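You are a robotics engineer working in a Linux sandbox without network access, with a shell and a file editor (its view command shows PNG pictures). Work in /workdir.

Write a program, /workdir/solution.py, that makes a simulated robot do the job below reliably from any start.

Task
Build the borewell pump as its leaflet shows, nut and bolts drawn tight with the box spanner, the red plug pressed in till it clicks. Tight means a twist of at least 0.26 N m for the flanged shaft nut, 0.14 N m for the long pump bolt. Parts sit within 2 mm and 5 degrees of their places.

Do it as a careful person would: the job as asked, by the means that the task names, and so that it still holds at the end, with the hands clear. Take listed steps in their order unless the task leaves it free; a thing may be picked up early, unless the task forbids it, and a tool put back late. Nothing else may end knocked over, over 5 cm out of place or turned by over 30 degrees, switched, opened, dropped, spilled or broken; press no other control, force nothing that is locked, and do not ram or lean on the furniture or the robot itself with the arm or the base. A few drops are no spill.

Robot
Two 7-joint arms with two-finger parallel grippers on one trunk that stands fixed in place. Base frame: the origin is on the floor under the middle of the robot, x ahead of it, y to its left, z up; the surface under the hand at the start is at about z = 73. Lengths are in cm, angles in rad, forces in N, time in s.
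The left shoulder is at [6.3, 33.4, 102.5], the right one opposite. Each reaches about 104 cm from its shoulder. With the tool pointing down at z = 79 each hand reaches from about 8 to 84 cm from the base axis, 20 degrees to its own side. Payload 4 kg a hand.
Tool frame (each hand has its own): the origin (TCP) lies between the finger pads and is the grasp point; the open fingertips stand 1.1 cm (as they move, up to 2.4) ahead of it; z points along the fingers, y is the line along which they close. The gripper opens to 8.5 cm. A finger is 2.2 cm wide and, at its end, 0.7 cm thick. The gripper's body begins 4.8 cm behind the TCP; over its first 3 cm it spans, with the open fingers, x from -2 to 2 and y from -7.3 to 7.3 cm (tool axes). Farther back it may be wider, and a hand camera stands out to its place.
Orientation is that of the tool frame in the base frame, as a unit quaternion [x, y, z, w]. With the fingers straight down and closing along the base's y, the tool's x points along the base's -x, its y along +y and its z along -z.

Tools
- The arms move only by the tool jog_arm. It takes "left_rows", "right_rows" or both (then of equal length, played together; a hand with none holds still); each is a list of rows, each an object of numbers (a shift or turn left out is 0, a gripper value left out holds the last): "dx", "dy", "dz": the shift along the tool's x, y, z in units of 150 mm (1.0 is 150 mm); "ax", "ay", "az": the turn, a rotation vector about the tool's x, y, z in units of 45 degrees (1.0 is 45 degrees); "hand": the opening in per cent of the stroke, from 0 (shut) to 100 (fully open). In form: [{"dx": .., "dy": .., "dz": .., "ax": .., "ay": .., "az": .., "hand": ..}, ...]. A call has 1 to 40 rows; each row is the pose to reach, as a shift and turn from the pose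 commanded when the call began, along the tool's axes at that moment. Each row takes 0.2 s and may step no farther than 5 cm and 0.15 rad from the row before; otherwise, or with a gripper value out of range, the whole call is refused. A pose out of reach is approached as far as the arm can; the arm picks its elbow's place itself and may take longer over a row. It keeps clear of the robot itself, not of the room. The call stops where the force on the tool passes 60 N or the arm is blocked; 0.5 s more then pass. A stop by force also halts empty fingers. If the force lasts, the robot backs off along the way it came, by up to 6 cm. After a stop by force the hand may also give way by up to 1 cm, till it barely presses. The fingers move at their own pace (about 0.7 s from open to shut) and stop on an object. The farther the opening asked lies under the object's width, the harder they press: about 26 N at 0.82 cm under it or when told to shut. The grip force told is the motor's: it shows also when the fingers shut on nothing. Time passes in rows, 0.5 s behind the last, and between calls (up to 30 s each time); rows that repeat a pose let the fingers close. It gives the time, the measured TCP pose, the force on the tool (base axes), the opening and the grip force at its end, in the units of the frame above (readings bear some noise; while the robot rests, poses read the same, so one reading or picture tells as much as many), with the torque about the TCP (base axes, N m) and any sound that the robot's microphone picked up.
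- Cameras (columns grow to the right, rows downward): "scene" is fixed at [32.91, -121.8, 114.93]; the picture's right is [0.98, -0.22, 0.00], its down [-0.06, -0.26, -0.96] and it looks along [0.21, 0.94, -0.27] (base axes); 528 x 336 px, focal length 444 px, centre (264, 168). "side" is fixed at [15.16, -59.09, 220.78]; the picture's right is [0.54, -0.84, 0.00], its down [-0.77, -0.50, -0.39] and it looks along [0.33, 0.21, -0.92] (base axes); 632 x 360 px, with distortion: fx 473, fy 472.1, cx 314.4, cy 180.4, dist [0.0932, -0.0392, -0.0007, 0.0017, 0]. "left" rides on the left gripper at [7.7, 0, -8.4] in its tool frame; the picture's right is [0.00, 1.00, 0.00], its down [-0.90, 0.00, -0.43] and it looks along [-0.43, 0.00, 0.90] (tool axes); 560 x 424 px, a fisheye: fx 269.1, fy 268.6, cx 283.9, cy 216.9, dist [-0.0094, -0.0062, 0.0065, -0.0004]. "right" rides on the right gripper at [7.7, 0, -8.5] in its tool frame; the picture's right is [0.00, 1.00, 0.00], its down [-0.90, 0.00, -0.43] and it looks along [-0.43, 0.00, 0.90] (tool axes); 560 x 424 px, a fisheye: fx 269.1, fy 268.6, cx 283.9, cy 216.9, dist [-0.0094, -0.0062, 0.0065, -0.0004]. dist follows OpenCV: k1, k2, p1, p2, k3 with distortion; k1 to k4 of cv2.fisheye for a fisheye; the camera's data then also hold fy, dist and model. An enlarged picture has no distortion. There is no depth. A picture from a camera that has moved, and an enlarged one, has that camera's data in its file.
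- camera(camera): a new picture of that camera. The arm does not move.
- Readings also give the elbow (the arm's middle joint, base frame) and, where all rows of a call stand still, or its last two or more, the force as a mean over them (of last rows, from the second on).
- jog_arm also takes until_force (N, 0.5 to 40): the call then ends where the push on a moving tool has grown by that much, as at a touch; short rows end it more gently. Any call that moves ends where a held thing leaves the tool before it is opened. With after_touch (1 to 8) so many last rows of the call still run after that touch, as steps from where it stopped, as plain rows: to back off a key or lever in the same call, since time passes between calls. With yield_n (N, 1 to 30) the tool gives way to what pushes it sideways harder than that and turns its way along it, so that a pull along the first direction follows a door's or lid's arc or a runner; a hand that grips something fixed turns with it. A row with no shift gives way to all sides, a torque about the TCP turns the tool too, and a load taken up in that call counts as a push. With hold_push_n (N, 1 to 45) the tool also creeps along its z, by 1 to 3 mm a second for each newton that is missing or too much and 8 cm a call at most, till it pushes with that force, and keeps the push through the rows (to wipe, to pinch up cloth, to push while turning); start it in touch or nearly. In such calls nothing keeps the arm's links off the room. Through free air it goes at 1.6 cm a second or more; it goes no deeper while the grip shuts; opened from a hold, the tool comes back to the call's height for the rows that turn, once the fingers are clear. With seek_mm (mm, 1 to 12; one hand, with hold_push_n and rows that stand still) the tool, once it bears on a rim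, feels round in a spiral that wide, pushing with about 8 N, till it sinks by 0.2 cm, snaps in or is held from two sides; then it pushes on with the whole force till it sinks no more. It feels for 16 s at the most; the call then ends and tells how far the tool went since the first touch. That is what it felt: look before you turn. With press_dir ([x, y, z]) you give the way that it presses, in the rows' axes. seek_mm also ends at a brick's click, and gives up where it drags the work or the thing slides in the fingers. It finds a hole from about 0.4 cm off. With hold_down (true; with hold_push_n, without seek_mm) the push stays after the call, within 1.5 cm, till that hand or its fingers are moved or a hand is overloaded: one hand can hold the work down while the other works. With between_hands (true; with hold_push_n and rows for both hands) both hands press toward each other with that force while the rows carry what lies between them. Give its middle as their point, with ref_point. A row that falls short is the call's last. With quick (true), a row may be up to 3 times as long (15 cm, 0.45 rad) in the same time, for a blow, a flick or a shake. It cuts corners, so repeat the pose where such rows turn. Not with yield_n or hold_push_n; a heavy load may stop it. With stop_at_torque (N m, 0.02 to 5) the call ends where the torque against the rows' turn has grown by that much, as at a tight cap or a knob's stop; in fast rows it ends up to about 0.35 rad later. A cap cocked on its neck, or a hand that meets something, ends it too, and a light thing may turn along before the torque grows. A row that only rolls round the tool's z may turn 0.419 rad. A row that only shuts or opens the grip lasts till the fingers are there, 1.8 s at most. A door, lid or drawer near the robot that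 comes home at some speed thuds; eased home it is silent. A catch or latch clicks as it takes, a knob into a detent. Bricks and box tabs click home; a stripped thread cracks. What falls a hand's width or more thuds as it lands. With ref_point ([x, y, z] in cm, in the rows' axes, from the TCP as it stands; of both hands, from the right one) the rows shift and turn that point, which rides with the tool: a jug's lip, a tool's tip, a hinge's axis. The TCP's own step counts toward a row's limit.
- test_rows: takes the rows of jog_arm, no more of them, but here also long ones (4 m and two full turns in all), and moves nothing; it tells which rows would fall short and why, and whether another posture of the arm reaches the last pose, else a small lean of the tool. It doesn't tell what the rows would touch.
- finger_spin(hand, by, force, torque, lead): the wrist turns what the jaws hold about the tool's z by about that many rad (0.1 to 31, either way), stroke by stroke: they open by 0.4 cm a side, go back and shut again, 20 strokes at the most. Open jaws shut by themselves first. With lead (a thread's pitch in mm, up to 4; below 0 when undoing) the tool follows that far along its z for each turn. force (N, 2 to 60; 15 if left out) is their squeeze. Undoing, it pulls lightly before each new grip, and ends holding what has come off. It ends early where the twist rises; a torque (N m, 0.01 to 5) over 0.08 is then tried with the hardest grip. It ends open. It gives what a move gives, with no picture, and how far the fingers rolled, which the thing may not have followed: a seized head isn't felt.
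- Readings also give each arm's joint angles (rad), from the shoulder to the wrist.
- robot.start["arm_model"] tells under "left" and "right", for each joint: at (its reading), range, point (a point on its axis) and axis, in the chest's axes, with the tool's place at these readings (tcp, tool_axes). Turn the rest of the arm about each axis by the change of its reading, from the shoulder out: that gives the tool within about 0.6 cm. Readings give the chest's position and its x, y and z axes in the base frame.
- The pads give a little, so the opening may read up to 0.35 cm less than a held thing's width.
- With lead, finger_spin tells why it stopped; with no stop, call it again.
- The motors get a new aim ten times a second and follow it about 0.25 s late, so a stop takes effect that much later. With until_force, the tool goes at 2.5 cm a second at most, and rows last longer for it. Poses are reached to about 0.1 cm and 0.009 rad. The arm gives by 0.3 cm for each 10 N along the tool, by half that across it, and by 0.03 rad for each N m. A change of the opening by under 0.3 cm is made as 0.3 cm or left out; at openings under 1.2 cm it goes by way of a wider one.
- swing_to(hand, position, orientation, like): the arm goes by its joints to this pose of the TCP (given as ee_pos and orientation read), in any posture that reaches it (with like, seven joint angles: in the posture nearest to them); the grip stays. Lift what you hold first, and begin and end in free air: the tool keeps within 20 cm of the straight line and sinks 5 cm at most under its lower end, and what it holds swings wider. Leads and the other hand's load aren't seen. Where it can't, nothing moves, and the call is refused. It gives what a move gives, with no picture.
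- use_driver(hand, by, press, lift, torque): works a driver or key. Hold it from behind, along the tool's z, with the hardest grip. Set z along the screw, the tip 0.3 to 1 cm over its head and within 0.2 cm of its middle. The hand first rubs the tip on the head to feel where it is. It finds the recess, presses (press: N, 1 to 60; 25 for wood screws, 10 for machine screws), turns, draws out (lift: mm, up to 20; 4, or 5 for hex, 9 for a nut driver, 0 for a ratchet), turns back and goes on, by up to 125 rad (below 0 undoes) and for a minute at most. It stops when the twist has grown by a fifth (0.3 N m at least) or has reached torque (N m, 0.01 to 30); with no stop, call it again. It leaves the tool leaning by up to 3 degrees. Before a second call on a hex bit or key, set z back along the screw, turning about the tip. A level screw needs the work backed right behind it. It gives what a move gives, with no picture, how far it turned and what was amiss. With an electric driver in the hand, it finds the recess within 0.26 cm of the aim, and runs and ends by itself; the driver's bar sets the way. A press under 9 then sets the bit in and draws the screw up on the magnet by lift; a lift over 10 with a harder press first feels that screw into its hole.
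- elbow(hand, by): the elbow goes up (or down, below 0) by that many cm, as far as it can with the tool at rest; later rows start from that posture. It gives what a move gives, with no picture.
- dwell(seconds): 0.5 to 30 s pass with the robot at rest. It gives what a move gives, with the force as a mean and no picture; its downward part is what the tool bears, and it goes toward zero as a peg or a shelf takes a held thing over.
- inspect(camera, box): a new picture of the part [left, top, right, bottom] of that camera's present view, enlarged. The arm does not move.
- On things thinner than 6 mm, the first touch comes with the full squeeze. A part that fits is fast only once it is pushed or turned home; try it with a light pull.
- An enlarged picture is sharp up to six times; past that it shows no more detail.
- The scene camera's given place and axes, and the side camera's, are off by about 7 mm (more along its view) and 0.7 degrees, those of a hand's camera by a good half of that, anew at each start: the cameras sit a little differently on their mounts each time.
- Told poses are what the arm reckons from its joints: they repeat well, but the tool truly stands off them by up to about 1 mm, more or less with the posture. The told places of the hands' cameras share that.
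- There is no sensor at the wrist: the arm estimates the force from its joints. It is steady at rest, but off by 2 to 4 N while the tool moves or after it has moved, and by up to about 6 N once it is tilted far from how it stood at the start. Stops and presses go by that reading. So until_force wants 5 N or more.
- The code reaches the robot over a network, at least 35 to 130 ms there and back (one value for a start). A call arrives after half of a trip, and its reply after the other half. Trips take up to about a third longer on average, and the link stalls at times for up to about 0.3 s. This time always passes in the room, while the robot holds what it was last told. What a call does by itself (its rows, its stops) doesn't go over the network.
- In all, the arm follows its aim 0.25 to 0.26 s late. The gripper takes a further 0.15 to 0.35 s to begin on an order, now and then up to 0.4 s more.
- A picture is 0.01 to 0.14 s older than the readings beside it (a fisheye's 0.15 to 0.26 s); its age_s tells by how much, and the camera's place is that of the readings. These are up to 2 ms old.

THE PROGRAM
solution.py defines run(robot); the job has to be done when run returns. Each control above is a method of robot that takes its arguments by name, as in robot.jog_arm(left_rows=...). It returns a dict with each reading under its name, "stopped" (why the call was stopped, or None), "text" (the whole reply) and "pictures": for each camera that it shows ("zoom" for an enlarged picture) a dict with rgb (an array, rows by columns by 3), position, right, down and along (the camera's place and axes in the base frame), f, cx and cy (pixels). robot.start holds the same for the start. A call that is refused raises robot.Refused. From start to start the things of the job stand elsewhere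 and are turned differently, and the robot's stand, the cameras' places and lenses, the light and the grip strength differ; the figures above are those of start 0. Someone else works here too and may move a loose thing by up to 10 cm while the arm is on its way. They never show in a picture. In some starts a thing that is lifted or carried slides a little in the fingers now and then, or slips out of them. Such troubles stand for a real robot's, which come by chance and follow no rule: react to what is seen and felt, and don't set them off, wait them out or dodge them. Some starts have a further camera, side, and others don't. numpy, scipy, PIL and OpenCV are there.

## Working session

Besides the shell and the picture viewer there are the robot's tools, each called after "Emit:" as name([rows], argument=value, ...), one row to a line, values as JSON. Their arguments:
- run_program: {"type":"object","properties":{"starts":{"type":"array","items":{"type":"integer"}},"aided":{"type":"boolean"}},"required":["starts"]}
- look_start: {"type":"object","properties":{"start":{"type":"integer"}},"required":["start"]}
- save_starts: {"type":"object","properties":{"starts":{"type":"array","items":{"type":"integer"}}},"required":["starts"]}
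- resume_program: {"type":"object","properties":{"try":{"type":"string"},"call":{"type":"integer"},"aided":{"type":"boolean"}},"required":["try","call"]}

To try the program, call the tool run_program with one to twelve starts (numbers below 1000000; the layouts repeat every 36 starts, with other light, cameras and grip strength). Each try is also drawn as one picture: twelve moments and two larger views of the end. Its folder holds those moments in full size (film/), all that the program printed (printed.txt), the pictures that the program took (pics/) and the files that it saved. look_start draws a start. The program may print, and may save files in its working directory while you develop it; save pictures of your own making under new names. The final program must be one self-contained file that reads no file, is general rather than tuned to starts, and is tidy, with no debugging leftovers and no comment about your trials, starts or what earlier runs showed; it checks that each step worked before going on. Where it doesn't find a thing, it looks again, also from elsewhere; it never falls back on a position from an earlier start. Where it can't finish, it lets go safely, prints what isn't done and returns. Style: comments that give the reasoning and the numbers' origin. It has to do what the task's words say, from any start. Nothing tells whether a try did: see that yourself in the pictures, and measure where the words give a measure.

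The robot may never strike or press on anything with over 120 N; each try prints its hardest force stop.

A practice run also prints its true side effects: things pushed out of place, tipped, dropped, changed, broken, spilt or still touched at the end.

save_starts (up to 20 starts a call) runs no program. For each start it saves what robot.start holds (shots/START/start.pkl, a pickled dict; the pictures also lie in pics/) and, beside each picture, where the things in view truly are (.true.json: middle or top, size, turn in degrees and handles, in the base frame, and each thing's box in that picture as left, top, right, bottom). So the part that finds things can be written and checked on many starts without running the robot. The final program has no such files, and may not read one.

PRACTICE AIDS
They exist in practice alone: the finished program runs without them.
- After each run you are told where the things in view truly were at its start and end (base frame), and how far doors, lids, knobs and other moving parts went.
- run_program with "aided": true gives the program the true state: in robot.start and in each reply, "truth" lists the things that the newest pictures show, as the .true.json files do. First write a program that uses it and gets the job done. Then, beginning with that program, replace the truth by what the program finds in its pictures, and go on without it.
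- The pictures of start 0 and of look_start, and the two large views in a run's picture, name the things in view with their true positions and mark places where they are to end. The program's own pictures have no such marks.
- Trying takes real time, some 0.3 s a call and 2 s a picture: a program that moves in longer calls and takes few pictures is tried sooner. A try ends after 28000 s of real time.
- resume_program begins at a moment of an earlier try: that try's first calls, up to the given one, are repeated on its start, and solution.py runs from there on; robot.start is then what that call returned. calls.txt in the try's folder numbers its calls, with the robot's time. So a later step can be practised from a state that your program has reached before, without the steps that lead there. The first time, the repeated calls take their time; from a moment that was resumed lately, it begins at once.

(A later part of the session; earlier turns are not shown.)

```bash
cd /workdir; cat src/h_picker.py; cat src/c_shapes.py | sed -n 95,194p
```

```text
# ---------------------------------------------------------------- taking hold of things

SIDEWAYS = np.arange(-45, 61, 5) * DEG  # The leans at which the hand clears the table.


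def grasp_at(thing, heading, lean):
    """The tool pose whose pads take the thing, their lowest corners at its `floor` height."""
    R, floor = swing_onto(UP, thing.pose.R[:, 2]) @ hand_axes(heading, lean), thing.kind.floor
    back = np.clip(1.3 * math.sin(lean), -0.65, 0.65)  # Leaning pads hold more of a low wall near their lower edge.
    if thing.kind is WASHER and not thing.perched:  # Off its peg, only the pads' very ends get at it.
        floor, back = 0.15, 0.85 * np.sign(lean)
    point = thing.pose([0, 0, floor + (1.1 - abs(back)) * abs(math.sin(lean))])
    return Pose(point - R @ [-back, 0, fingertip(thing.kind.width)], R)


def next_tilts(thing):
    """One grasp tilts a thing by 100 degrees at the most, so one that is upside down goes by
    way of its side. The squat ones right themselves from 30 degrees."""
    return np.array([90] if thing.pose.tilt > 140 * DEG else [0] if thing.kind in LONG else [0, 15, 30]) * DEG


class Picker(Arm):
    """An arm that picks things up, stands them upright and pushes them along."""

    def grasps(self, thing, leans):
        """The clear grasps of an upright thing, each with its cost; the first leans are best."""
        kind, points, found = thing.kind, grasp_skin(thing.kind.width), []
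        least = 0.15
        if kind is WASHER and not thing.perched:  # It may lie on the tray, which the fingertips then have to brush.
            leans, least = (0, 10, -10, 20, -20, 30), -0.1
        maps = [self.room.heights(least, -0.6, thing, brush=0.45 * (kind is BOLT)),
                *(self.room.heights(margin, -0.6, thing) for margin in (0.5, 1.0, 2.0))]
        if kind in (NUT, SPANNER):  # The pads go on two flats.
            headings = thing.pose.yaw + np.arange(0, 6.2, kind.period)
        else:
            headings = self.bearing(thing.pose.p) + np.arange(-160, 161, 10) * DEG
        for (rank, lean), heading in itertools.product(enumerate(leans), headings):
            grasp = grasp_at(thing, heading, lean * DEG)
            cost = (self.awkward(grasp) + self.awkward(grasp.moved(HOVER * UP))) / 2 + 0.5 * rank
            if cost < math.inf:
                tight = sum(self.room.shortfall(tops, self.body(grasp, points)) > 0 for tops in maps)
                if tight < len(maps):
                    found.append((cost + 0.4 * tight ** 2, grasp))
        return sorted(found, key=lambda way: way[0])

    def can_carry(self, thing, grasp, width, goal):
        """Whether there are ways to the grasp, and on from there with the thing."""
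        return (self.route(grasp, goal, width, Thing(thing.kind, grasp.inv() @ thing.pose), thing)
                and self.route(self.berth, grasp.moved(HOVER * UP), width + GAPE, None, thing))

    def plan_grasp(self, thing, leans, target):
        """The best grasp from which the thing can be brought to the target, or None."""
        kind, plans = thing.kind, self.grasps(thing, leans)

        def delivery(grasp):
            return self.delivery(grasp.inv() @ thing.pose, target, kind.period)

        if kind is HEAD:  # Its lugs leave only two ways to set it down.
            plans.sort(key=lambda plan: plan[0] + self.awkward(delivery(plan[1])))
        for cost, grasp in plans[:20]:
            if self.can_carry(thing, grasp, kind.width, delivery(grasp)):
                print('   plan', kind.name, 'cost %.1f lean %.0f turn %.0f' % (cost, math.asin(grasp.R[2, 0]) / DEG, (self.heading(grasp) - self.bearing(grasp.p)) / DEG))  # DBG
                return grasp
        return None

    def holds(self, thing, waists):
        """The clear grasps by which a thing can be moved, each with its width. They close level
        and square to its axis, so that leaning the hand tilts the thing by as much."""
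        kind, axis = thing.kind, thing.pose.R[:, 2]
        if not thing.tipped:
            leans = (20, 10, 30, 0, 40, 45, 50, -15, -30, 55, -40)
            return [(grasp, kind.width) for _, grasp in self.grasps(thing, leans)]
        maps, points = [self.room.heights(margin, 0, thing) for margin in (0.1, 0.6)], thing.pose(kind.points)
        headings = (math.atan2(axis[1], axis[0]) + np.array([0, math.pi]) if abs(axis[2]) < 0.98
                    else thing.pose.yaw + np.arange(0, 360, 15) * DEG)
        swept, found = np.vstack([points - down * UP for down in range(4)]), []
        for z, width in waists:
            waist, fingers = thing.pose([0, 0, z]), grasp_skin(width)
            for heading, lean, share in itertools.product(headings, SIDEWAYS, (1, 0.6)):
                # The waist lies as far within the pads' edges as the ground allows.
                deep = share * min(1.1, (waist[2] - points[:, 2].min() - 0.1) / (math.cos(lean) + abs(math.sin(lean))))
                R = hand_axes(heading, lean)
                grasp = Pose(waist + R @ [(1.1 - deep) * np.clip(3 * lean, -1, 1), 0, deep - fingertip(width)], R)
                cost = self.awkward(grasp) + self.awkward(grasp.moved(HOVER * UP)) + 3 * (1 - share)
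                if cost < math.inf and self.room.shortfall(maps[0], self.body(grasp, fingers)) <= 0:
                    x, y, z = grasp.inv()(swept).T  # No wider part of the thing may be in the fingers' way.
                    if not ((np.abs(x) < 1.2) & (np.abs(y) > width / 2 + 0.25) & (z < fingertip(width) + 0.1)).any():
                        tight = self.room.shortfall(maps[1], self.body(grasp, fingers)) > 0
                        found.append((cost + 5 * tight, grasp, width))
        return [way[1:] for way in sorted(found, key=lambda way: way[0])]

    def tiltings(self, thing, tilts):
        """The ways to bring a thing to one of these tilts: grasp, width and the hand's last lean."""
        # A bolt cannot be stood on the table; it has to come upright in a grip that it can be fitted with.
        for_good = thing.kind is BOLT and 0 in tilts
        holds = self.holds(thing, thing.kind.waists[:1 if for_good else None])
        for tilt in tilts:
            ways = []
            for (grasp, width), sign in itertools.product(holds, (1, -1) if tilt else (1,)):
                out, axis = np.cross(UP, grasp.R[:, 1]), thing.pose.R[:, 2]
                lean = math.asin(grasp.R[2, 0])
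                last = lean + wrap(math.atan2(axis @ out, axis[2]) - sign * tilt)
                if SIDEWAYS[0] <= last <= (-20 * DEG if for_good else SIDEWAYS[-1]):
                    # The best grasps come first, but so do leans well within their range.
                    cost = thing.tipped * max(abs(lean - 0.15), abs(last - 0.15)) + 0.01 * len(ways)
                    ways.append((cost + 0.05 * self.awkward(grasp), grasp, width, last))
            yield from (way[1:] for way in sorted(ways, key=lambda way: way[0])[:12])

    def plan_turn(self, thing, spots):
        """A grasp, its width and the tool pose that sets the thing down on one of these spots:
        upright, or else so that the next grasp gets it on. None if there is no such way."""
        room, kind = self.room, thing.kind
        tops = room.heights(1.5, 0, thing)
        as_it_is = kind.rests[0] * DEG if kind in LONG else thing.pose.tilt
        for grasp, width, lean in self.tiltings(thing, [as_it_is] if kind is BOLT else [*next_tilts(thing), as_it_is]):
            load, fingers, ends = Thing(kind, grasp.inv() @ thing.pose), grasp_skin(width), 0
            for spot, turn in itertools.product(spots, (90, 60, 120, -90, 30, 0)):
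                R = hand_axes(self.bearing(spot) + turn * DEG * self.inward, lean)
                laid = Thing(kind, kind.resting(spot + 0.05 * UP, R @ load.pose.R))
                place = laid.pose @ load.pose.inv()
                place = place.moved(max(room.table + 0.15 - place(fingers)[:, 2].min(), 0) * UP)
                if (ends < 3 and self.awkward(place) < 4
                        and room.shortfall(tops, np.vstack([self.body(place, fingers), laid.hull + UP])) <= 0
                        and (not laid.tipped or any(self.tiltings(laid, next_tilts(laid))))):
                    if self.can_carry(thing, grasp, width, place):
                        print('   turn', self.side, kind.name, 'tilt %.0f -> %.0f' % (thing.pose.tilt / DEG, laid.pose.tilt / DEG), 'lean %.0f -> %.0f' % (math.asin(grasp.R[2, 0]) / DEG, lean / DEG), 'head %.0f' % (self.heading(grasp) / DEG), 'turn', turn, 'at', spot[:2], 'drop %.1f' % ((place @ load.pose).p[2] - laid.pose.p[2]))  # DBG
                        return grasp, width, place
                    ends += 1  # After three places in vain, it is the grasp that leaves no way.
        return None

    def take(self, thing, grasp, width):
        """Goes down to the grasp and shuts the jaws; False if they do not close on the thing."""
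        kind = thing.kind
        self.travel(grasp.moved(HOVER * UP), width + GAPE)
        self.move(grasp, 0.5, until_force=10)
        there = math.dist(self.pose.p, grasp.p) < 0.3
        if there and kind in (WASHER, BOLT) and not thing.perched:
            self.shift(-0.7 * UP, 0.1, until_force=6)  # These are so low that the fingertips have to touch the ground.
        # An opening 0.9 cm under the width gives the full squeeze.
        if there and abs(self.grip(max(width - 0.9, 0)) - width) < 0.3:
            pose = self.pose.inv() @ thing.pose
            self.load = Thing(kind, pose.moved(-pose([0, 0, kind.floor]) * [0, 1, 0]))  # The jaws centre it.
            self.taken, self.held = thing, self.width
            self.room.things.remove(thing)
            return True
        print('   missed', self.width, self.pose.beyond(grasp)[:3])  # DBG
        self.shunned.append(grasp)
        thing.misses += 1
        self.grip(width + GAPE)
        self.shift(HOVER * UP)
        return False

    def set_down(self, place):
        """Stands the load on the table, with the tool at this pose."""
        self.travel(place.moved(UP))
        self.ease(place, until_force=8)
        thing = self.let_go(self.pose @ self.load.pose, loose=True)
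        thing.begun, thing.perched = True, thing.kind is SPANNER and not thing.tipped
        self.move(self.pose @ Pose(-HOVER * UP), 1.0)  # Straight back, nothing of it is in the fingers' way.

    def turn(self, thing, grasp, width, place):
        if self.take(thing, grasp, width):
            self.set_down(place)

    def can_push(self, start, goal, tops):
        """Whether the shut hand has room and reach for this straight push, and for the ways to and from it."""
        if not all((self.bend(pose) or 0) > 0.3 and abs(self.heading(pose) - self.bearing(pose.p)) < 150 * DEG
                   for pose in (start, goal)):
            return False
        way = [start] + self.glide(start, goal, 1.5)
        return (all(self.room.shortfall(tops, self.body(pose, FIST)) <= 0 for pose in way)
                and self.route(self.berth, start, 0, None) and self.route(goal, self.berth, 0, None))

    def push(self, thing, start, shift):
        self.travel(start, 0)
        self.shift(shift, 0.5, until_force=15)
        thing.pose = thing.pose.moved((self.pose.p - start.p - RUN_UP * unit(shift)) * [1, 1, 0])
        thing.begun = True

    def retire(self):
        """Puts back whatever the hand still holds, and goes out of the way."""
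        if self.load:
            self.set_down(self.taken.pose @ self.load.pose.inv())
        self.travel(self.berth)
        return self.pose([0, 0, self.kind.height / 2])

    @property
    def tipped(self):
        return self.pose.tilt > 35 * DEG

    @property
    def hull(self):
        """Points round its bulk, at heights no more than 2 cm apart."""
        foot = outline(self.kind.bulk)
        return self.pose(np.vstack(np.linspace(foot, foot + self.kind.height * UP, int(self.kind.height / 2) + 2)))

    @property
    def blocks(self):
        return [(self.pose @ Pose([*at, 0]), bulk) for at, bulk in self.kind.blocks]


class Kind:
    """One sort of thing.
    bulk: the room that it takes, a box of half sizes x and y grown by a radius, and its height.
    colour: log(red / green), log(blue / green) and log(green), each less the table's; taken so,
    they stay the same in any light. `face` is the height at which most of that colour shows.
    period: the turn in degrees after which it looks the same (0 if it is round).
    grip: the width across which the fingers take it, and the height that their tips keep.
    rests: the tilts in degrees at which it can come to rest after a fall.
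    waists: heights and widths across which it can be taken when it lies so.
    more: further bulks that rise from it, each with its place."""

    def __init__(self, name, shape, bulk, colour, face, period=0, grip=(0, 0), rests=(), waists=(), more=()):
        self.name, self.shape, self.bulk, self.colour, self.face = name, shape, bulk, colour, face
        self.period, self.radius, self.height = period * DEG, bulk[2], bulk[3]
        self.width, self.floor = grip
        self.rests, self.waists = rests, waists
        self.blocks = [((0, 0), bulk), *more]
        self.points = np.vstack([shape.pts, *shape.lumps])

    def turnings(self, pose, most):
        """The pose turned about its axis by up to `most` degrees either way, in steps of some
        1 mm at its corners: a fit draws edges in from no farther."""
        step = 2 if self.bulk[1] else 10
        count = int(most / step) if self.period else 0
        return [pose @ Pose([0, 0, 0], about_z(k * step * DEG)) for k in range(-count, count + 1)]

    def resting(self, place, R):
        """Its pose when it rests, turned by R, with its middle over a place."""
        return Pose(place - np.r_[R[:2, 2] * self.height / 2, (self.points @ R[2]).min()], R)


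BROWN, STEEL = (0.24, -0.08, -0.55), (-0.13, 0.2, 0.0)
BASE = Kind('base', base_shape(), (4.6, 6.6, 0, 0.55), (0.51, 0.04, -0.75), 0.55, 180,
            more=[((0, 0), (0, LUG, 0.9, 4.1)), ((0, 0), (0, 0, 2.9, 4.95)), ((0, 0), (0, 0, 0.64, STUD))])
# Rack and tray are screwed down by a bracket at each end; the tray has pegs for the washer and the nut.
RACK = Kind('rack', rack_shape(), (2.2, 8, 0, 4.4), BROWN, 3.5, 180, more=[((0, 0), (1.1, 10, 0, 0.3))])
TRAY = Kind('tray', Shape(0.25).block((-1.57, -4.5, 0), (1.57, 4.5, 0.6)), (1.57, 4.5, 0, 0.55), BROWN, 0.6, 180,
            more=[((0, 0), (1.1, 6.5, 0, 0.3)), ((0, 2.5), (0, 0, 0.9, 1.5)), ((0, -2.5), (0, 0, 0.5, 1.2))])
SCREW = Kind('screw', Shape(), (0, 0, 0.5, 0.65), STEEL, 0.65)
LEAFLET = Kind('leaflet', leaflet_shape(), (1.5, 21.3, 0, 2.6), (-0.14, 0.17, 0.5), 2.6, 90,
               more=[((8 + z * 0.29, 0), (10 - z * 0.29, 21.3, 0, z + 2)) for z in range(0, 26, 2)])
# In the hand the spanner is measured by its tube alone: its rounded handle would spoil the fit.
TUBE = tube_shape().screen((-3.3, -0.9, 7.7), (3.3, 0.9, 9.6))
HOLSTER = Shape(0.06).ring(0.93, 4.0, out=(-1, 1))  # The mouth of the hole that it stands in.
SPANNER = Kind('spanner', tube_shape().lump((0, 0, 8.7), (3.2, 0.775, 0.89), 0.35),
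               (3.2, 0.8, 0, 9.6), (0.08, -0.68, 0.2), 8.9, 180, (1.6, 6.8), [90.4],
               [(5.4, 1.18), (4.2, 1.18), (0.9, 1.67)])
WASHER = Kind('washer', Shape().turned([(0.69, 0), (1.5, 0), (1.5, 0.4), (0.756, 0.4, 0), (0.69, 0.32)]),
              (0, 0, 1.5, 0.4), (0.62, 0, -0.45), 0.4, 0, (3.0, -0.6), [90], [(0.2, 3.0)])
IMPELLER = Kind('impeller',
                Shape().turned([(0.6, 0, 0), (1.3, 0), (1.3, 0.5), (2.25, 0.5), (2.25, 1.2), (0.9, 1.2),
                                (0.9, 2.0), (0.6, 2.0, 0)]).hexagon(1.16, 2.0, out=(-1, 1)),
                (0, 0, 2.25, 2.0), (-0.14, 0.22, -0.85), 1.0, 60, (4.5, 0.12), [90, 180], [(0.85, 4.5)])
BOWL = Kind('bowl', Shape().turned(SOCKET + spigot(2.0)).turned([(1, 1.49), (2.11, 1.49), (2.11, 1.6), (1, 1.6)]),
            (0, 0, 2.9, 2.45), (-0.09, 0.055, 0.28), 1.5, 0, (5.8, 0.25), [90, 180], [(1.0, 5.8)])
SLEEVE = Kind('sleeve', Shape().turned([(0.72, 0), (0.945, 0), (0.945, 1.2), (0.748, 1.2), (0.668, 1.1)]),
              (0, 0, 0.945, 1.2), BROWN, 0.7, 0, (1.89, 0.12), [90], [(0.6, 1.89)])
NUT = Kind('nut', Shape(0.06).turned([(0.31, 0), (0.95, 0), (0.95, 0.11), (0.875, 0.23), (0.5, 0.23, 0),
                                      (0.5, 1.0, 0), (0.31, 1.0)]).hexagon(1.0, 1.0),
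           (0, 0, 0.95, 1.0), STEEL, 0.3, 60, (1.0, 0.33), [116, 180], [(0.06, 1.9)])
VALVE = Kind('valve body', Shape().turned(SOCKET + spigot(3.4) + [(2.4, 3.3, 0), (1.48, 3.3), (1.35, 3.17),
                                                                  (1.35, 2.8), (2.4, 2.8, 0)]),
             (0, 0, 2.9, 3.85), STEEL, 2.4, 0, (5.8, 0.9), [90, 180], [(1.7, 5.8)])
POPPET = Kind('poppet',
              Shape().turned([(0, 0), (1.135, 0), (1.29, 0.15), (1.29, 0.6), (1.9, 0.6), (1.9, 0.8), (1.805, 0.8),
                              (1.805, 0.94), (1.65, 1.1), (0.64, 1.1), (0.64, 2.48), (0.54, 2.6), (0, 2.6)]),
              (0, 0, 1.9, 2.6), (-0.54, 0.69, -0.57), 1.0, 0, (1.28, 1.25), [127, 180], [(0.7, 3.8)])
HEAD = Kind('head', head_shape(), (0, 1.85, 2.9, 4.2), (0.12, -0.2, -0.35), 1.8, 180, (3.28, 2.75),
            [90, 124, 180], [(1.2, 5.8), (3.9, 3.28)])
EYE = Shape(0.04).turned(HEAD_LUG)
PLUG = Kind('plug', Shape().turned([(0, 0), (1.25, 0), (1.25, 0.65), (1.8, 0.65), (1.8, 1.6), (1.65, 1.75), (0, 1.75)]),
            (0, 0, 1.8, 1.75), (0.88, 0.16, -0.55), 1.3, 0, (3.6, 0.25), [50, 90, 180], [(1.1, 3.6)])
BOLT = Kind('bolt', bolt_shape(), (0, 0, 0.64, 16.6), STEEL, 16.6, 60, (1.28, SHANK - 0.75), [88.7],
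            [(z, 0.56) for z in (13.7, 10, 6.5)])
BOLT_HOLES = [Pose([0, y, 0.4]) for y in (1.7, 6.2)]  # Where the bolts stand in the rack.
BOLT_HOLE = Shape(0.03).ring(0.38, 4.0, out=(-1, 1))
BORED = (IMPELLER, BOWL, SLEEVE, VALVE, HEAD)  # These have a bore that takes a bolt's tip.
# The long things as sticks: both ends, the radius, and weights for log red, green and blue that
# make its colour come out about 1 over that of the wood.
BRIGHT, BLACK, YELLOW = (-2.3, -1.2, 3.5), (-1.2, -1.4, 1.8), (0.2, 1.25, -1.45)
LONG = {BOLT: [((0, 0, 0), (0, 0, SHANK), 0.28, BRIGHT), ((0, 0, SHANK), (0, 0, 16.6), 0.56, BRIGHT)],
        SPANNER: [((0, 0, 0), (0, 0, 2.2), 0.83, BLACK), ((0, 0, 2.2), (0, 0, 7.8), 0.59, BLACK),
                  ((-3.1, 0, 8.7), (3.1, 0, 8.7), 0.95, YELLOW)]}
```

```bash
cd /workdir; grep -n "#642 held" -B3 -A8 runs/070_start83/log.txt | cut -c1-900; sed -n '636,648p' runs/070_start83/joints.txt | cut -c1-300; cat dbg.py | head -120
```

```text
219-   study head 0:0.73:692 0:0.54:381 0:0.54:375 0:0.54:370 177:0.31:16
220-  #630,634 study head 0.73 tilt 0 mid [ 57.97 -64.95  74.97] low -0.09
221-   plan head cost 0.2 lean 30 turn 50
222:  #642 held HEAD 0.82 d [-0.   -0.03 -0.72 -0.79  0.33  1.89] sd [0.01 0.01 0.02 0.17 0.2  0.08]
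223-  #642 sight pump 0.61 d [0.05 0.05 0.   0.   0.   0.  ] sd [0.01 0.01 0.03 0.   0.   0.  ]
224-   OFF [ 0.153 -0.088  0.77  -0.004 -0.001 -0.   ] [-0.586  0.822 -0.892  1.276  0.077  1.29   1.597] ['time_s: 1540.7', 'left_ee_pos: [46.2, 50.9, 104.04]'] ['chest position: [-0.01, -0.0, 102.48]', 'chest axes: [[1.0, 0.0, 0.0002], [0.0, 1.0, 0.0], [-0.0002, 0.0, 1.0]]']
225-  #644 t1542 jog_arm {'until_force': 10} | stopped in row 4 (right hand): the force on the tool changed by as much as was asked; the commanded pose now lies on the row's line, as far along as the tool got F [2.0, -2.0, -3.7] T [0.19, 0.34, 0.3] w 3.36
226-   short 2.51 [ 2.  -2.  -3.7]
227-  #648 held HEAD 0.31 d [-0.05 -0.02  0.14  1.7   0.91 -3.67] sd [0.02 0.02 0.03 0.28 0.3  0.17]
228-  #652 held HEAD 0.35 d [ 0.07  0.1   0.04  3.43 -0.75 -6.09] sd [0.02 0.01 0.03 0.25 0.32 0.15]
229-  #656 held HEAD 0.32 d [-0.26 -0.26  0.25  0.88  1.38  0.33] sd [0.02 0.02 0.03 0.29 0.3  0.14]
230-AGAIN charge head', lambda: self.stack(HEAD, 15.9)),


# ======================= development only
import pickle as _pk, time as _time, io as _io, base64 as _b64, zlib as _zl, sys as _sys, traceback as _tb
np.set_printoptions(precision=3, suppress=True, linewidth=200, legacy='1.25')
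import builtins as _bi
_LOG=open('log.txt','w',buffering=1)
_J=open('joints.txt','w',buffering=1)
say=_bi.print
def print(*a,**k): _bi.print(*a,file=_LOG)
_N={'call':0,'pic':0,'t':0}
def dump(view,name):
    d={k:v for k,v in view.__dict__.items() if k not in('soft','fields','screen')}
    for k in ('told','cam','tool'): d[k]=None if d[k] is None else (d[k].p,d[k].R)
    _pk.dump(d,open(name+'.pkl','wb'))
class _Spy:
    def __init__(s,r): s._r=r; s.start=r.start; s.Refused=r.Refused
    def __getattr__(s,n):
        f=getattr(s._r,n)
        def g(**k):
            _N['call']+=1; rep=f(**k); _N['t']=rep.get('time_s',_N['t'])
            if n in('jog_arm','swing_to','elbow'):
                sd='left' if 'left_rows' in k or k.get('hand')=='left' else 'right'
                _J.write('%d %s %s %d %s\n'%(_N['call'],sd,n,len(k.get(sd+'_rows',[])),' '.join('%.3f'%v for key in('ee_pos','orientation','joint angles','elbow') for v in rep[sd+'_'+key])))
            if n in('finger_spin','use_driver') or rep.get('stopped') or 'stopped in row' in rep['text'] or 'seek_mm' in k or any(w in rep['text'] for w in('heard',)):
                print('  #%d t%.0f %s'%(_N['call'],_N['t'],n),{a:b for a,b in k.items() if 'rows' not in a},'|',' '.join(l for l in rep['text'].split('\n') if not l.startswith(('left_','right_','chest','time_s','right joints','left joints'))),'F',rep.get('right_force'),'T',rep.get('right_wrist_torque'),'w',rep.get('right_gripper_width'))
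            return rep
        return g
_KINDS={k:v for k,v in list(globals().items()) if isinstance(v,Kind)}
def _name(shape): return next((k for k,v in _KINDS.items() if v.shape is shape),'SPANNER' if shape is TUBE else 'HOLE' if shape in(HOLSTER,BOLT_HOLE) else 'EYE' if shape is EYE else 'pump')
_look=Hand.look
def _look2(s,*a,**k):
    v=_look(s,*a,**k); v.n=_N['call']; dump(v,'v%04d'%v.n); return v
Hand.look=_look2
_locate=locate
def locate(view,shape,guesses,*a,**k):
    f=_locate(view,shape,guesses,*a,**k); g=guesses[len(guesses)//2]; who=_sys._getframe(1).f_code.co_name
    if who not in('calibrate','measure_load','attitude'): _show(view,shape,f,g,who)
    return f
_refine=refine
def refine(views,shape,*a,**k):
    f=_refine(views,shape,*a,**k); fr=_sys._getframe(1)
    if fr.f_code.co_name=='measure_load':
        me=fr.f_back.f_locals['self']
        for v in views: _show(v,shape,f,me.hand.pose@me.hand.load.pose,'held' if v is views[0] else None)
    return f
_attitude=attitude
def attitude(views,thing,table):
    f=_attitude(views,thing,table); _pk.dump((thing.kind.name,thing.pose.p,thing.pose.R,thing.perched,table,[v.n for v in views]),open('s%04d.pkl'%views[0].n,'wb'))
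    for v in views: _show(v,thing.kind.shape,f,thing.pose,None)
    print('  #%d,%d study %s %.2f tilt %.0f'%(views[0].n,views[1].n,thing.kind.name,f.score,f.pose.tilt/DEG),'mid',f.pose([0,0,thing.kind.height/2]).round(2),'low %.2f'%(f.pose(thing.kind.points)[:,2].min()-table))
    return f
_trace=trace
def trace(views,thing,room):
    f=_trace(views,thing,room); kind,near,table=thing.kind,thing.pose,room.table
    if len(views)==2:
        _pk.dump((kind.name,near.p,near.R,False,table,[v.n for v in views]),open('s%04d.pkl'%views[0].n,'wb'))
        for v in views: _show(v,kind.shape,f,near,None)
        print('  #%d,%d trace %s %.2f tilt %.0f'%(views[0].n,views[1].n,kind.name,f.score,f.pose.tilt/DEG),'mid',f.pose([0,0,kind.height/2]).round(2),'low %.2f'%(f.pose(kind.points)[:,2].min()-table),'axis',f.pose.R[:,2].round(2))
    return f
def _show(view,shape,f,g,who):
    if 1:
        d=f.pose.beyond(g)/np.repeat([1,DEG],3)
        if who: print('  #%d %s %s %.2f'%(view.n,who,_name(shape),f.score),'d',d.round(2),'sd',None if f.cov is None else (np.sqrt(np.diag(f.cov))/np.repeat([1,DEG],3)).round(2))
        _pk.dump((_name(shape),f.pose.p,f.pose.R,g.p,g.R),open('f%04d_%s.pkl'%(view.n,_name(shape)),'wb'))
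        if not hasattr(view,'im'): view.im=view.rgb.copy()
        for u,v in view.project(f.pose(view.edge_points(shape,f.pose)[0])):
            cv2.circle(view.im,(int(u*8),int(v*8)),6,(0,255,0) if _name(shape)!='pump' else (0,255,255),-1,cv2.LINE_AA,3)
        cv2.imwrite('o%04d.jpg'%view.n,view.im[...,::-1])
_CL={k:v for k,v in list(globals().items()) if isinstance(v,type) and k in('Pose','Thing','Shape','Room','Hand','Arm','Picker','View','Fitter','Builder')}
def _enc(x):
    if isinstance(x,Kind): return ('K',next(k for k,v in _KINDS.items() if v is x))
    if type(x).__name__ in _CL: return ('O',type(x).__name__,{k:_enc(v) for k,v in x.__dict__.items() if k not in('robot','reply','rgb','soft','fields') and not(k=='room' and isinstance(x,Hand))})
    if isinstance(x,list): return [_enc(v) for v in x]
    if isinstance(x,set): return ('S',[_enc(v) for v in x])
    if isinstance(x,dict): return ('D',[(_enc(k),_enc(v)) for k,v in x.items()])
    return ('V',x)
def _dec(x):
    if isinstance(x,list): return [_dec(v) for v in x]
    if x[0]=='K': return _KINDS[x[1]]
    if x[0]=='V': return x[1]
    if x[0]=='S': return {_dec(v) for v in x[1]}
    if x[0]=='D': return {_dec(k):_dec(v) for k,v in x[1]}
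    c=_CL.get({'Fitter':'Builder','Arm':'Picker'}.get(x[1],x[1])); o=c.__new__(c); o.__dict__.update({k:_dec(v) for k,v in x[2].items()}); return o
def mark(f,name):
    print('== %s at call %d t %.0f'%(name,_N['call'],_N['t']))
    open('ck%d.txt'%_N['call'],'w').write(_b64.b64encode(_zl.compress(_pk.dumps((_N['call'],_enc(f))))).decode())
_S0={'chest position': [0.0, 0.01, 102.47], 'chest axes': [[1.0, 0.0004, 0.0], [-0.0004, 1.0, 0.0], [0.0, 0.0, 1.0]], 'arm_model': {'left': {'at': [0.625, 0.45501, 0.00559, 0.87685, -0.00244, 1.80973, 2.5206], 'range': [[-3.05433, 3.05433], [-2.19911, 2.19911], [-3.05433, 3.05433], [0.03491, 2.53073], [-3.05433, 3.05433], [-2.04204, 2.04204], [-3.05433, 3.05433]], 'point': [[6.0, 33.0, -12.84], [6.31, 33.44, 0.0], [14.19, 28.54, 18.9], [21.32, 22.61, 37.79], [37.42, 10.32, 42.72], [45.78, 4.32, 45.23], [45.77, 4.31, 28.48]], 'axis': [[0.0, 0.0, -1.0], [0.5851, 0.811, 0.0], [0.3565, -0.2572, 0.8982], [0.581, 0.8139, 0.0024], [0.7905, -0.565, 0.2365], [0.5815, 0.8136, 0.0001], [-0.0001, 0.0002, -1.0]], 'slides': [False, False, False, False, False, False, False], 'tcp': [45.77, 4.31, 14.28], 'tool_axes': [[-1.0, -0.0004, 0.0001], [-0.0004, 1.0, 0.0002], [-0.0001, 0.0002, -1.0]]}, 'right': {'at': [-0.98786, 0.67282, -1.74254, 1.56992, 0.66654, 1.67761, 2.42182], 'range': [[-3.05433, 3.05433], [-2.19911, 2.19911], [-3.05433, 3.05433], [0.03491, 2.53073], [-3.05433, 3.05433], [-2.04204, 2.04204], [-3.05433, 3.05433]], 'point': [[6.0, -33.0, -12.84], [5.55, -33.3, 0.0], [12.24, -44.59, 16.45], [19.09, -55.19, 33.3], [34.35, -41.21, 35.92], [42.27, -34.28, 37.06], [42.28, -34.27, 20.31]], 'axis': [[0.0, 0.0, 1.0], [0.8348, 0.5505, 0.0], [-0.3431, 0.5202, -0.7821], [-0.5669, 0.5493, 0.614], [-0.7493, -0.6535, -0.1072], [-0.6573, 0.7537, -0.0009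], [-0.001, 0.0004, 1.0]], 'slides': [False, False, False, False, False, False, False], 'tcp': [42.29, -34.28, 6.11], 'tool_axes': [[-1.0, 0.0026, -0.001], [0.0026, 1.0, -0.0004], [0.001, -0.0004, -1.0]]}}}
def restore(robot,text,call=None):
    _N['call'],e=_pk.loads(_zl.decompress(_b64.b64decode(text))); _N['call']=call or _N['call']; f=_dec(e); f.robot=f.hand.robot=f.left.robot=robot; f.hand.room=f.left.room=f.room
    f.room.__dict__.setdefault('dropped',getattr(f,'dropped',set())); f.hand.shunned=[]; f.left.shunned=[]; f.left.read(robot.start)
    for h in (f.hand,f.left):
        if not hasattr(h,'model'): h.chest=Pose(_S0['chest position'],np.transpose(_S0['chest axes'])); h.model={k:np.array(v,float) for k,v in _S0['arm_model'][h.side].items()}
    old=f.hand.pose; f.hand.read(robot.dwell(seconds=0.5)); f.hand.pose=f.hand.measured; print('resumed, off by',f.hand.pose.beyond(old)); return f
def guarded(fn):
    def run(robot):
        try: fn(_Spy(robot))
        except Exception as e:
            print(_tb.format_exc()); say('EXC',repr(e)[:200])
    return run
```

```bash
cd /workdir; grep -c "Trouble: the .* does not show" runs/0[5-7]*/log.txt | grep -v ":0"; grep -h "Trouble: the .* does not show" runs/0[5-7]*/log.txt | sort | uniq -c; echo; grep -h "held " runs/06[69]*/log.txt runs/070*/log.txt | awk '{gsub(/\[/," "); gsub(/\]/," "); if ($8 < -0.3) print $3, $4, $8}' | sort | uniq -c | sort -k2 | head -60; cat src/d_hand.py | sed -n 95,171p
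```

```text
runs/070_start83/log.txt:3
      3 <run_path>.Trouble: the head does not show in the fingers

      1 BOLT 0.42 -0.58
      1 BOLT 0.44 -0.95
      1 BOLT 0.59 -0.6
      1 BOLT 0.61 -0.31
      1 BOLT 0.61 -0.79
      1 HEAD 0.78 -0.4
      1 HEAD 0.82 -0.72
      1 IMPELLER 0.83 -0.44
      1 NUT 0.68 -0.33
      1 SPANNER 0.72 -0.53
      1 SPANNER 0.75 -0.31
      1 SPANNER 0.79 -0.46
      1 WASHER 0.59 -0.32
      1 WASHER 0.60 -0.33
      1 WASHER 0.61 -0.35
      1 WASHER 0.63 -0.33
      1 WASHER 0.64 -0.34
      1 WASHER 0.66 -0.4
      1 WASHER 0.68 -0.36
      1 WASHER 0.70 -0.37
      1 WASHER 0.73 -0.38
        rest = Rotation.from_matrix(start.R.T @ about_z(-swivel) @ goal.R).as_rotvec()
        n = max(1, math.ceil(max(np.linalg.norm(goal.p - start.p) / step,
                                 (abs(swivel) + np.linalg.norm(rest)) / turn)))
        return [Pose(start.p + t * (goal.p - start.p), about_z(t * swivel) @ start.R @ spin(t * rest))
                for t in np.arange(1, n + 1) / n]

    def rows(self, poses, opening=None):
        rows = []
        for pose in poses:
            by = (self.pose.inv() @ pose).beyond(Pose([0, 0, 0])) / np.repeat([15, 45 * DEG], 3)
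            rows.append(dict(zip(('dx', 'dy', 'dz', 'ax', 'ay', 'az'), by.tolist())))
            if opening is not None:
                rows[-1]['hand'] = float(np.clip(100 * opening / STROKE, 0, 100))
        return {self.side + '_rows': rows}

    def follow(self, poses, opening=None, **options):
        """Plays the poses as rows; False if the arm was stopped or fell short."""
        for i in range(0, len(poses), 40):
            reply = self.read(self.robot.jog_arm(**self.rows(poses[i:i + 40], opening), **options))
            self.pose = poses[i:i + 40][-1]
            off = self.measured.beyond(self.pose)
            halted = reply['stopped'] or self.said('stopped in row')
            if halted or np.linalg.norm(off[:3]) > 0.6 or np.linalg.norm(off[3:]) > 0.04 or 'hold_push_n' in options:
                if not halted and 'hold_push_n' not in options: print('   OFF', off, self.joints, reply['text'].split('\n')[:2], reply['text'].split('\n')[-2:])  # DBG
                self.pose = self.measured
                return False
        return True

    def move(self, goal, step=2.0, **options):
        return self.follow(self.glide(self.pose, goal, step), **options)

    def shift(self, by, step=1.0, **options):
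        return self.move(self.pose.moved(by), step, **options)

    def grip(self, opening):
        self.follow([self.pose], opening)
        return self.width

    def swing(self, joints):
        """Goes to these joint angles, in stages so short that the way is the straight one.
        A stage that is refused, as happens where the wrist is stretched out, is skipped."""
        for stride in (0.9, 0.4):
            for stage in np.linspace(self.joints, joints, int(np.abs(joints - self.joints).max() / stride) + 2)[1:]:
                pose = self.tool_at(stage)
                with contextlib.suppress(self.robot.Refused):
                    self.read(self.robot.swing_to(hand=self.side, position=pose.p.tolist(), like=stage.tolist(),
                                                  orientation=Rotation.from_matrix(pose.R).as_quat().tolist()))
                    self.pose = self.measured
            print('   swung', self.joints.round(2), 'off %.2f' % np.abs(self.joints - joints).max())  # DBG
            if np.abs(self.joints - joints).max() < 0.5:
                return

    def aimed(self, eye, heading, lean=PLUMB):
        """The tool pose that puts the camera at `eye`."""
        R = hand_axes(heading, lean)
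        return Pose(eye - R @ self.mount.p, R)

    def look(self, points=None, radius=0.0):
        """A picture; if points are given, enlarged to show `radius` cm around each."""
        # Pictures lag by up to 0.26 s, so the arm has to have been at rest for that long.
        self.read(self.robot.dwell(seconds=0.5))
        if points is None:
            picture = self.robot.camera(camera=self.side)['pictures'][self.side]
        else:
            camera = self.pose @ self.mount @ self.fix
            size, points = self.lens.size, np.atleast_2d(points)
            at = self.lens.project(points, camera)
            around = self.lens.f[0] * radius / np.maximum(np.linalg.norm(points - camera.p, axis=1), radius)[:, None]
            low, high = (at - around).min(0), (at + around).max(0)
            half = int(np.clip((high - low).max() / 2, 40, size[1] // 2))
            u, v = np.clip((low + high) / 2, half, size - half).astype(int).tolist()
            reply = self.robot.inspect(camera=self.side, box=[u - half, v - half, u + half, v + half])
            picture = reply['pictures']['zoom']
        view = View(picture, self.fix, opening=self.width)
        self.mounts.append(self.measured.inv() @ view.told)
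        self.pose = view.tool = view.told @ self.mount.inv()
        return view
```

```bash
cd /workdir; cat src/i_finder.py
```

```text
# ---------------------------------------------------------------- finding the parts

SEEN = 0.4  # Fits that score less than this are not trusted: true ones reach 0.55 to 0.8.
SURE = 0.6  # A part that scores less may lie otherwise than was thought.
# Where the camera goes for a round of pictures, as bearing (degrees) and distance from the shoulder.
STATIONS = ((0, 48), (22, 66), (45, 45), (-10, 32), (-38, 52), (-20, 68), (3, 68))
# The parts as they are sought: those that are hardest to mistake come first.
ON_TABLE = [VALVE, *[BOWL] * 4, HEAD, *[IMPELLER] * 4, POPPET, PLUG, SLEEVE]
ON_PERCHES = [SPANNER, BOLT, BOLT, WASHER, NUT]


def guesses_at(thing, tilt, table):
    """The poses that a thing may have near its place, if it rests at this tilt."""
    kind = thing.kind
    if tilt % 180:
        turns = np.arange(0, 360, max(6, 400 / min(tilt, 180 - tilt)))
    else:
        turns = np.arange(0, max(kind.period / DEG, 1), 10)
    # The head rolls till one of its lugs is on the table; the nut lies on a flat.
    rolls = {(HEAD, 90): (-32, -16, 0, 16, 32, 90), (HEAD, 124): (-30, 0, 30), (NUT, 116): (30,)}.get(
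        (kind, tilt), (0, 30) if kind is NUT and tilt % 180 else (0,))
    place = np.r_[thing.middle[:2], thing.pose.p[2] if thing.perched and not tilt else table]
    return [kind.resting(place, about_z(turn * DEG) @ spin([0, tilt * DEG, 0]) @ about_z(roll * DEG))
            for turn in turns for roll in rolls]


def attitude(views, thing, table):
    """The best fit to two pictures among all the ways in which a thing can lie."""
    kind, shape, fits = thing.kind, thing.kind.shape, []
    spread = leeway([0.3, 0.3, 0.02], [3, 3, 4])
    # The nut and the washer may also hang askew on a peg. If nothing matches well, it may lean on something.
    likely = (0, 20, *(40, 60) * (kind in ON_PERCHES), *kind.rests)
    leaning = [tilt for tilt in (40, 60, 115, 140, 160) if tilt < max(kind.rests) and tilt not in likely]
    for tilt in (*likely, *leaning):
        if tilt in leaning and max(fit.score for _, fit in fits) > 0.5:
            break
        found = sorted((slide(views[0], shape, pose, 2.5, spread) for pose in guesses_at(thing, tilt, table)),
                       key=lambda pair: -pair[0])
        tried = []
        for _, pose in found:
            if len(tried) < 4 and all(np.linalg.norm(pose.beyond(other)[3:]) > 25 * DEG for other in tried):
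                tried.append(pose)
                pose = refine(views[:1], shape, pose, spread, 0.15).pose
                # How far along the first line of sight it lies shows in the second picture.
                along = leeway([0.02, 0.02, 0.5], 0, swing_onto(UP, unit(views[0].cam.p - pose.p)))
                depths = [pose.nudged(along[:, 2] * k) for k in range(-2, 5)]
                pose = locate(views[1], shape, depths, 0.15, along, 1).pose
                pose = refine(views, shape, pose, leeway(0.2, 5), 0.12).pose
                scores = [refine([view], shape, pose, leeway(0.04, 0.5)).score for view in views]
                score = min(np.mean(scores), 2 * min(scores))  # What shows in only one picture is not there.
                # Of two fits that match as well, the one that explains more edges is the true one.
                edges = sum(len(view.edge_points(shape, pose)[0]) for view in views)
                fits.append(((score - 0.3) * edges, Fit(pose, score)))
    print('   study', kind.name, ' '.join('%.0f:%.2f:%.0f' % (fit.pose.tilt / DEG, fit.score, m) for m, fit in sorted(fits, key=lambda pair: -pair[0])[:5]))  # DBG
    return max(fits, key=lambda pair: pair[0])[1]


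class Finder:
    """Keeps track of the things on the table, with the camera of the right arm. That arm does
    the work: only it reaches over the pump with the fingers down."""

    def __init__(self, robot):
        self.robot, self.room = robot, Room()
        self.hand, self.left = Picker(robot, 'right', self.room), Picker(robot, 'left', self.room)
        self.wanted = ON_TABLE + ON_PERCHES
        self.base = self.rack = None
        self.tours = 0

    def tour(self):
        """A round of pictures; each round is taken from places a little off those of the last."""
        turn, rise = ((0, 0), (7, 3), (-7, 0))[self.tours % 3]
        self.tours += 1
        views = []
        for bearing, distance in STATIONS:
            self.hand.travel(self.hand.station((bearing + turn) * DEG, distance - rise, 35 + rise), STROKE)
            views.append(self.hand.look())
        return views

    def set_up(self):
        """Finds what is fixed to the table, sets the camera by the base, and finds the parts."""
        views = self.tour()
        survey = Survey(views, self.room)
        self.room.things = [survey.fixture(kind) for kind in (BASE, LEAFLET)]
        self.base = calibrate(self.hand, self.room.things[0].pose)
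        self.room.table = self.base.p[2]
        for view in views:
            view.cam = view.told @ self.hand.fix
        survey = Survey(views, self.room)
        self.room.edge = survey.edge
        self.room.things = [Thing(BASE, self.base), survey.fixture(LEAFLET)]
        for thing in self.room.things:
            survey.claim(thing)
        rack = survey.fixture(RACK)
        handles = survey.sightings(SPANNER, lift=0.4, least=0.1)
        survey.claim(rack)
        tray = survey.fixture(TRAY)
        washers = survey.sightings(WASHER, lift=1.5)
        if not handles or not washers:
            raise Trouble('the spanner or the washer is nowhere to be seen')
        # Rack and tray look alike from both ends; the spanner and the washer tell which is which.
        for thing, mark, end in ((rack, handles[0], -1), (tray, washers[0], 1)):
            if thing.pose.inv()(mark.p)[1] * end < 0:
                thing.pose = thing.pose @ Pose([0, 0, 0], about_z(math.pi))
        self.rack = rack.pose
        perches = [(SPANNER, handles[0]), (WASHER, washers[0]), (NUT, tray.pose @ Pose([0, -2.5, 1.2])),
                   *[(BOLT, rack.pose @ hole) for hole in BOLT_HOLES]]
        self.room.things += [rack, tray] + [Thing(SCREW, thing.pose @ Pose([0, end * (thing.kind.bulk[1] + 1.1), 0]))
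                                            for thing in (rack, tray) for end in (-1, 1)]
        self.room.things += [Thing(kind, pose, loose=True, perched=True) for kind, pose in perches]
        self.take_stock(survey)

    def take_stock(self, survey, refuted=()):
        """Finds the parts that lie on the table, bar at places where a close look has found none."""
        self.room.things = [thing for thing in self.room.things if thing.perched or not thing.loose]
        for kinds in (ON_TABLE, ON_PERCHES):
            # What stood in the rack or on the tray may have fallen onto these, so it is sought there too.
            bare = (RACK, TRAY) if kinds is ON_PERCHES else ()
            survey.claim_only(thing for thing in self.room.things if thing.kind not in bare)
            for search, kind in itertools.product((survey.standing, survey.fallen), dict.fromkeys(kinds)):
                missing = self.wanted.count(kind) - len(self.spare(kind))
                wrong = [thing.middle[:2] for thing in refuted if thing.kind is kind]
                if not missing:
                    continue
                found = [Thing(kind, pose, loose=True) for pose in search(kind, missing + len(wrong))]
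                found = [thing for thing in found if all(math.dist(thing.middle[:2], p) > 1.5 for p in wrong)]
                for thing in found[:missing]:
                    self.room.things.append(thing)
                    survey.claim(thing)
        print('   stock', [(t.kind.name[:4] + '~' * int(t.tipped), *t.middle[:2].round(1)) for t in self.room.things if t.loose and not t.perched])  # DBG

    def spare(self, kind):
        return [thing for thing in self.room.things if thing.kind is kind and thing.loose]

    def examine(self, thing):
        """Measures an upright thing from close by, and gives the score of the fit."""
        kind, pose = thing.kind, thing.pose
        yaw = 8 if kind.period else 0
        if kind is BOLT:  # It leans in its hole.
            view = self.hand.look([pose([0, 0, 8]), pose([0, 0, kind.face])], 1.6)
            spread = leeway([0.15, 0.15, 0.1], [2, 2, yaw], pivot=2 * UP)
        else:
            view = self.hand.look(pose([0, 0, kind.face]), max(kind.bulk[:2]) + kind.radius + 1.5)
            spread = leeway([0.3, 0.3, 0.1], [kind is SPANNER, kind is SPANNER, yaw])
        view.screen = RACK.shape, self.rack
        fit = locate(view, kind.shape, kind.turnings(pose, 30), 1.4, spread, 7)
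        if fit.score > SEEN:  # One picture tells depth poorly, but the height that it stands at is known.
            ray = fit.pose([0, 0, kind.face]) - view.cam.p
            thing.pose = fit.pose.moved(ray * (pose.p[2] - fit.pose.p[2]) / ray[2])
        return fit.score

    def study(self, thing):
        """Finds how a thing lies, from two sides; False if it is not there."""
        kind, table, views = thing.kind, self.room.table, []
        if kind in LONG:
            middle, size = thing.pose(PIVOT * UP), PIVOT
        else:
            middle, size = thing.middle, max(kind.height / 2, kind.radius + kind.bulk[1])
        for pose in self.hand.vantages(thing, middle, 16 + size):
            self.hand.travel(pose, STROKE)
            views.append(self.hand.look(middle, size + 2.5))
        fit = trace(views, thing, self.room) if kind in LONG else attitude(views, thing, table)
        middle = fit.pose([0, 0, kind.height / 2])
        twins = (twin for twin in self.room.things if twin.kind is kind and twin is not thing)
        if fit.score < (0.43 if kind in LONG else 0.35) or any(math.dist(middle, twin.middle) < 1.5 for twin in twins):
            return False
        if min(map(self.room.inside, Thing(kind, fit.pose).hull)) < 1:  # What shows beyond the table's edge is no part.
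            return False
        if fit.pose.tilt < 6 * DEG and kind is not BOLT:  # So slight a tilt is the fit's own error.
            fit.pose = fit.pose.turned(swing_onto(fit.pose.R[:, 2], UP), middle)
        # Heights are the least sure of all; so what is near its perch, the table or the tray's top rests on that.
        thing.perched &= abs(fit.pose.p[2] - thing.pose.p[2]) < 0.5 and fit.pose.tilt < 30 * DEG
        low = fit.pose(kind.points)[:, 2].min() - table
        if thing.perched:
            sink = fit.pose.p[2] - thing.pose.p[2]
        else:
            sink = low if low < 0.25 else min(low - TRAY.face, 0)
        thing.pose = fit.pose.moved(-sink * UP)
        return True
```

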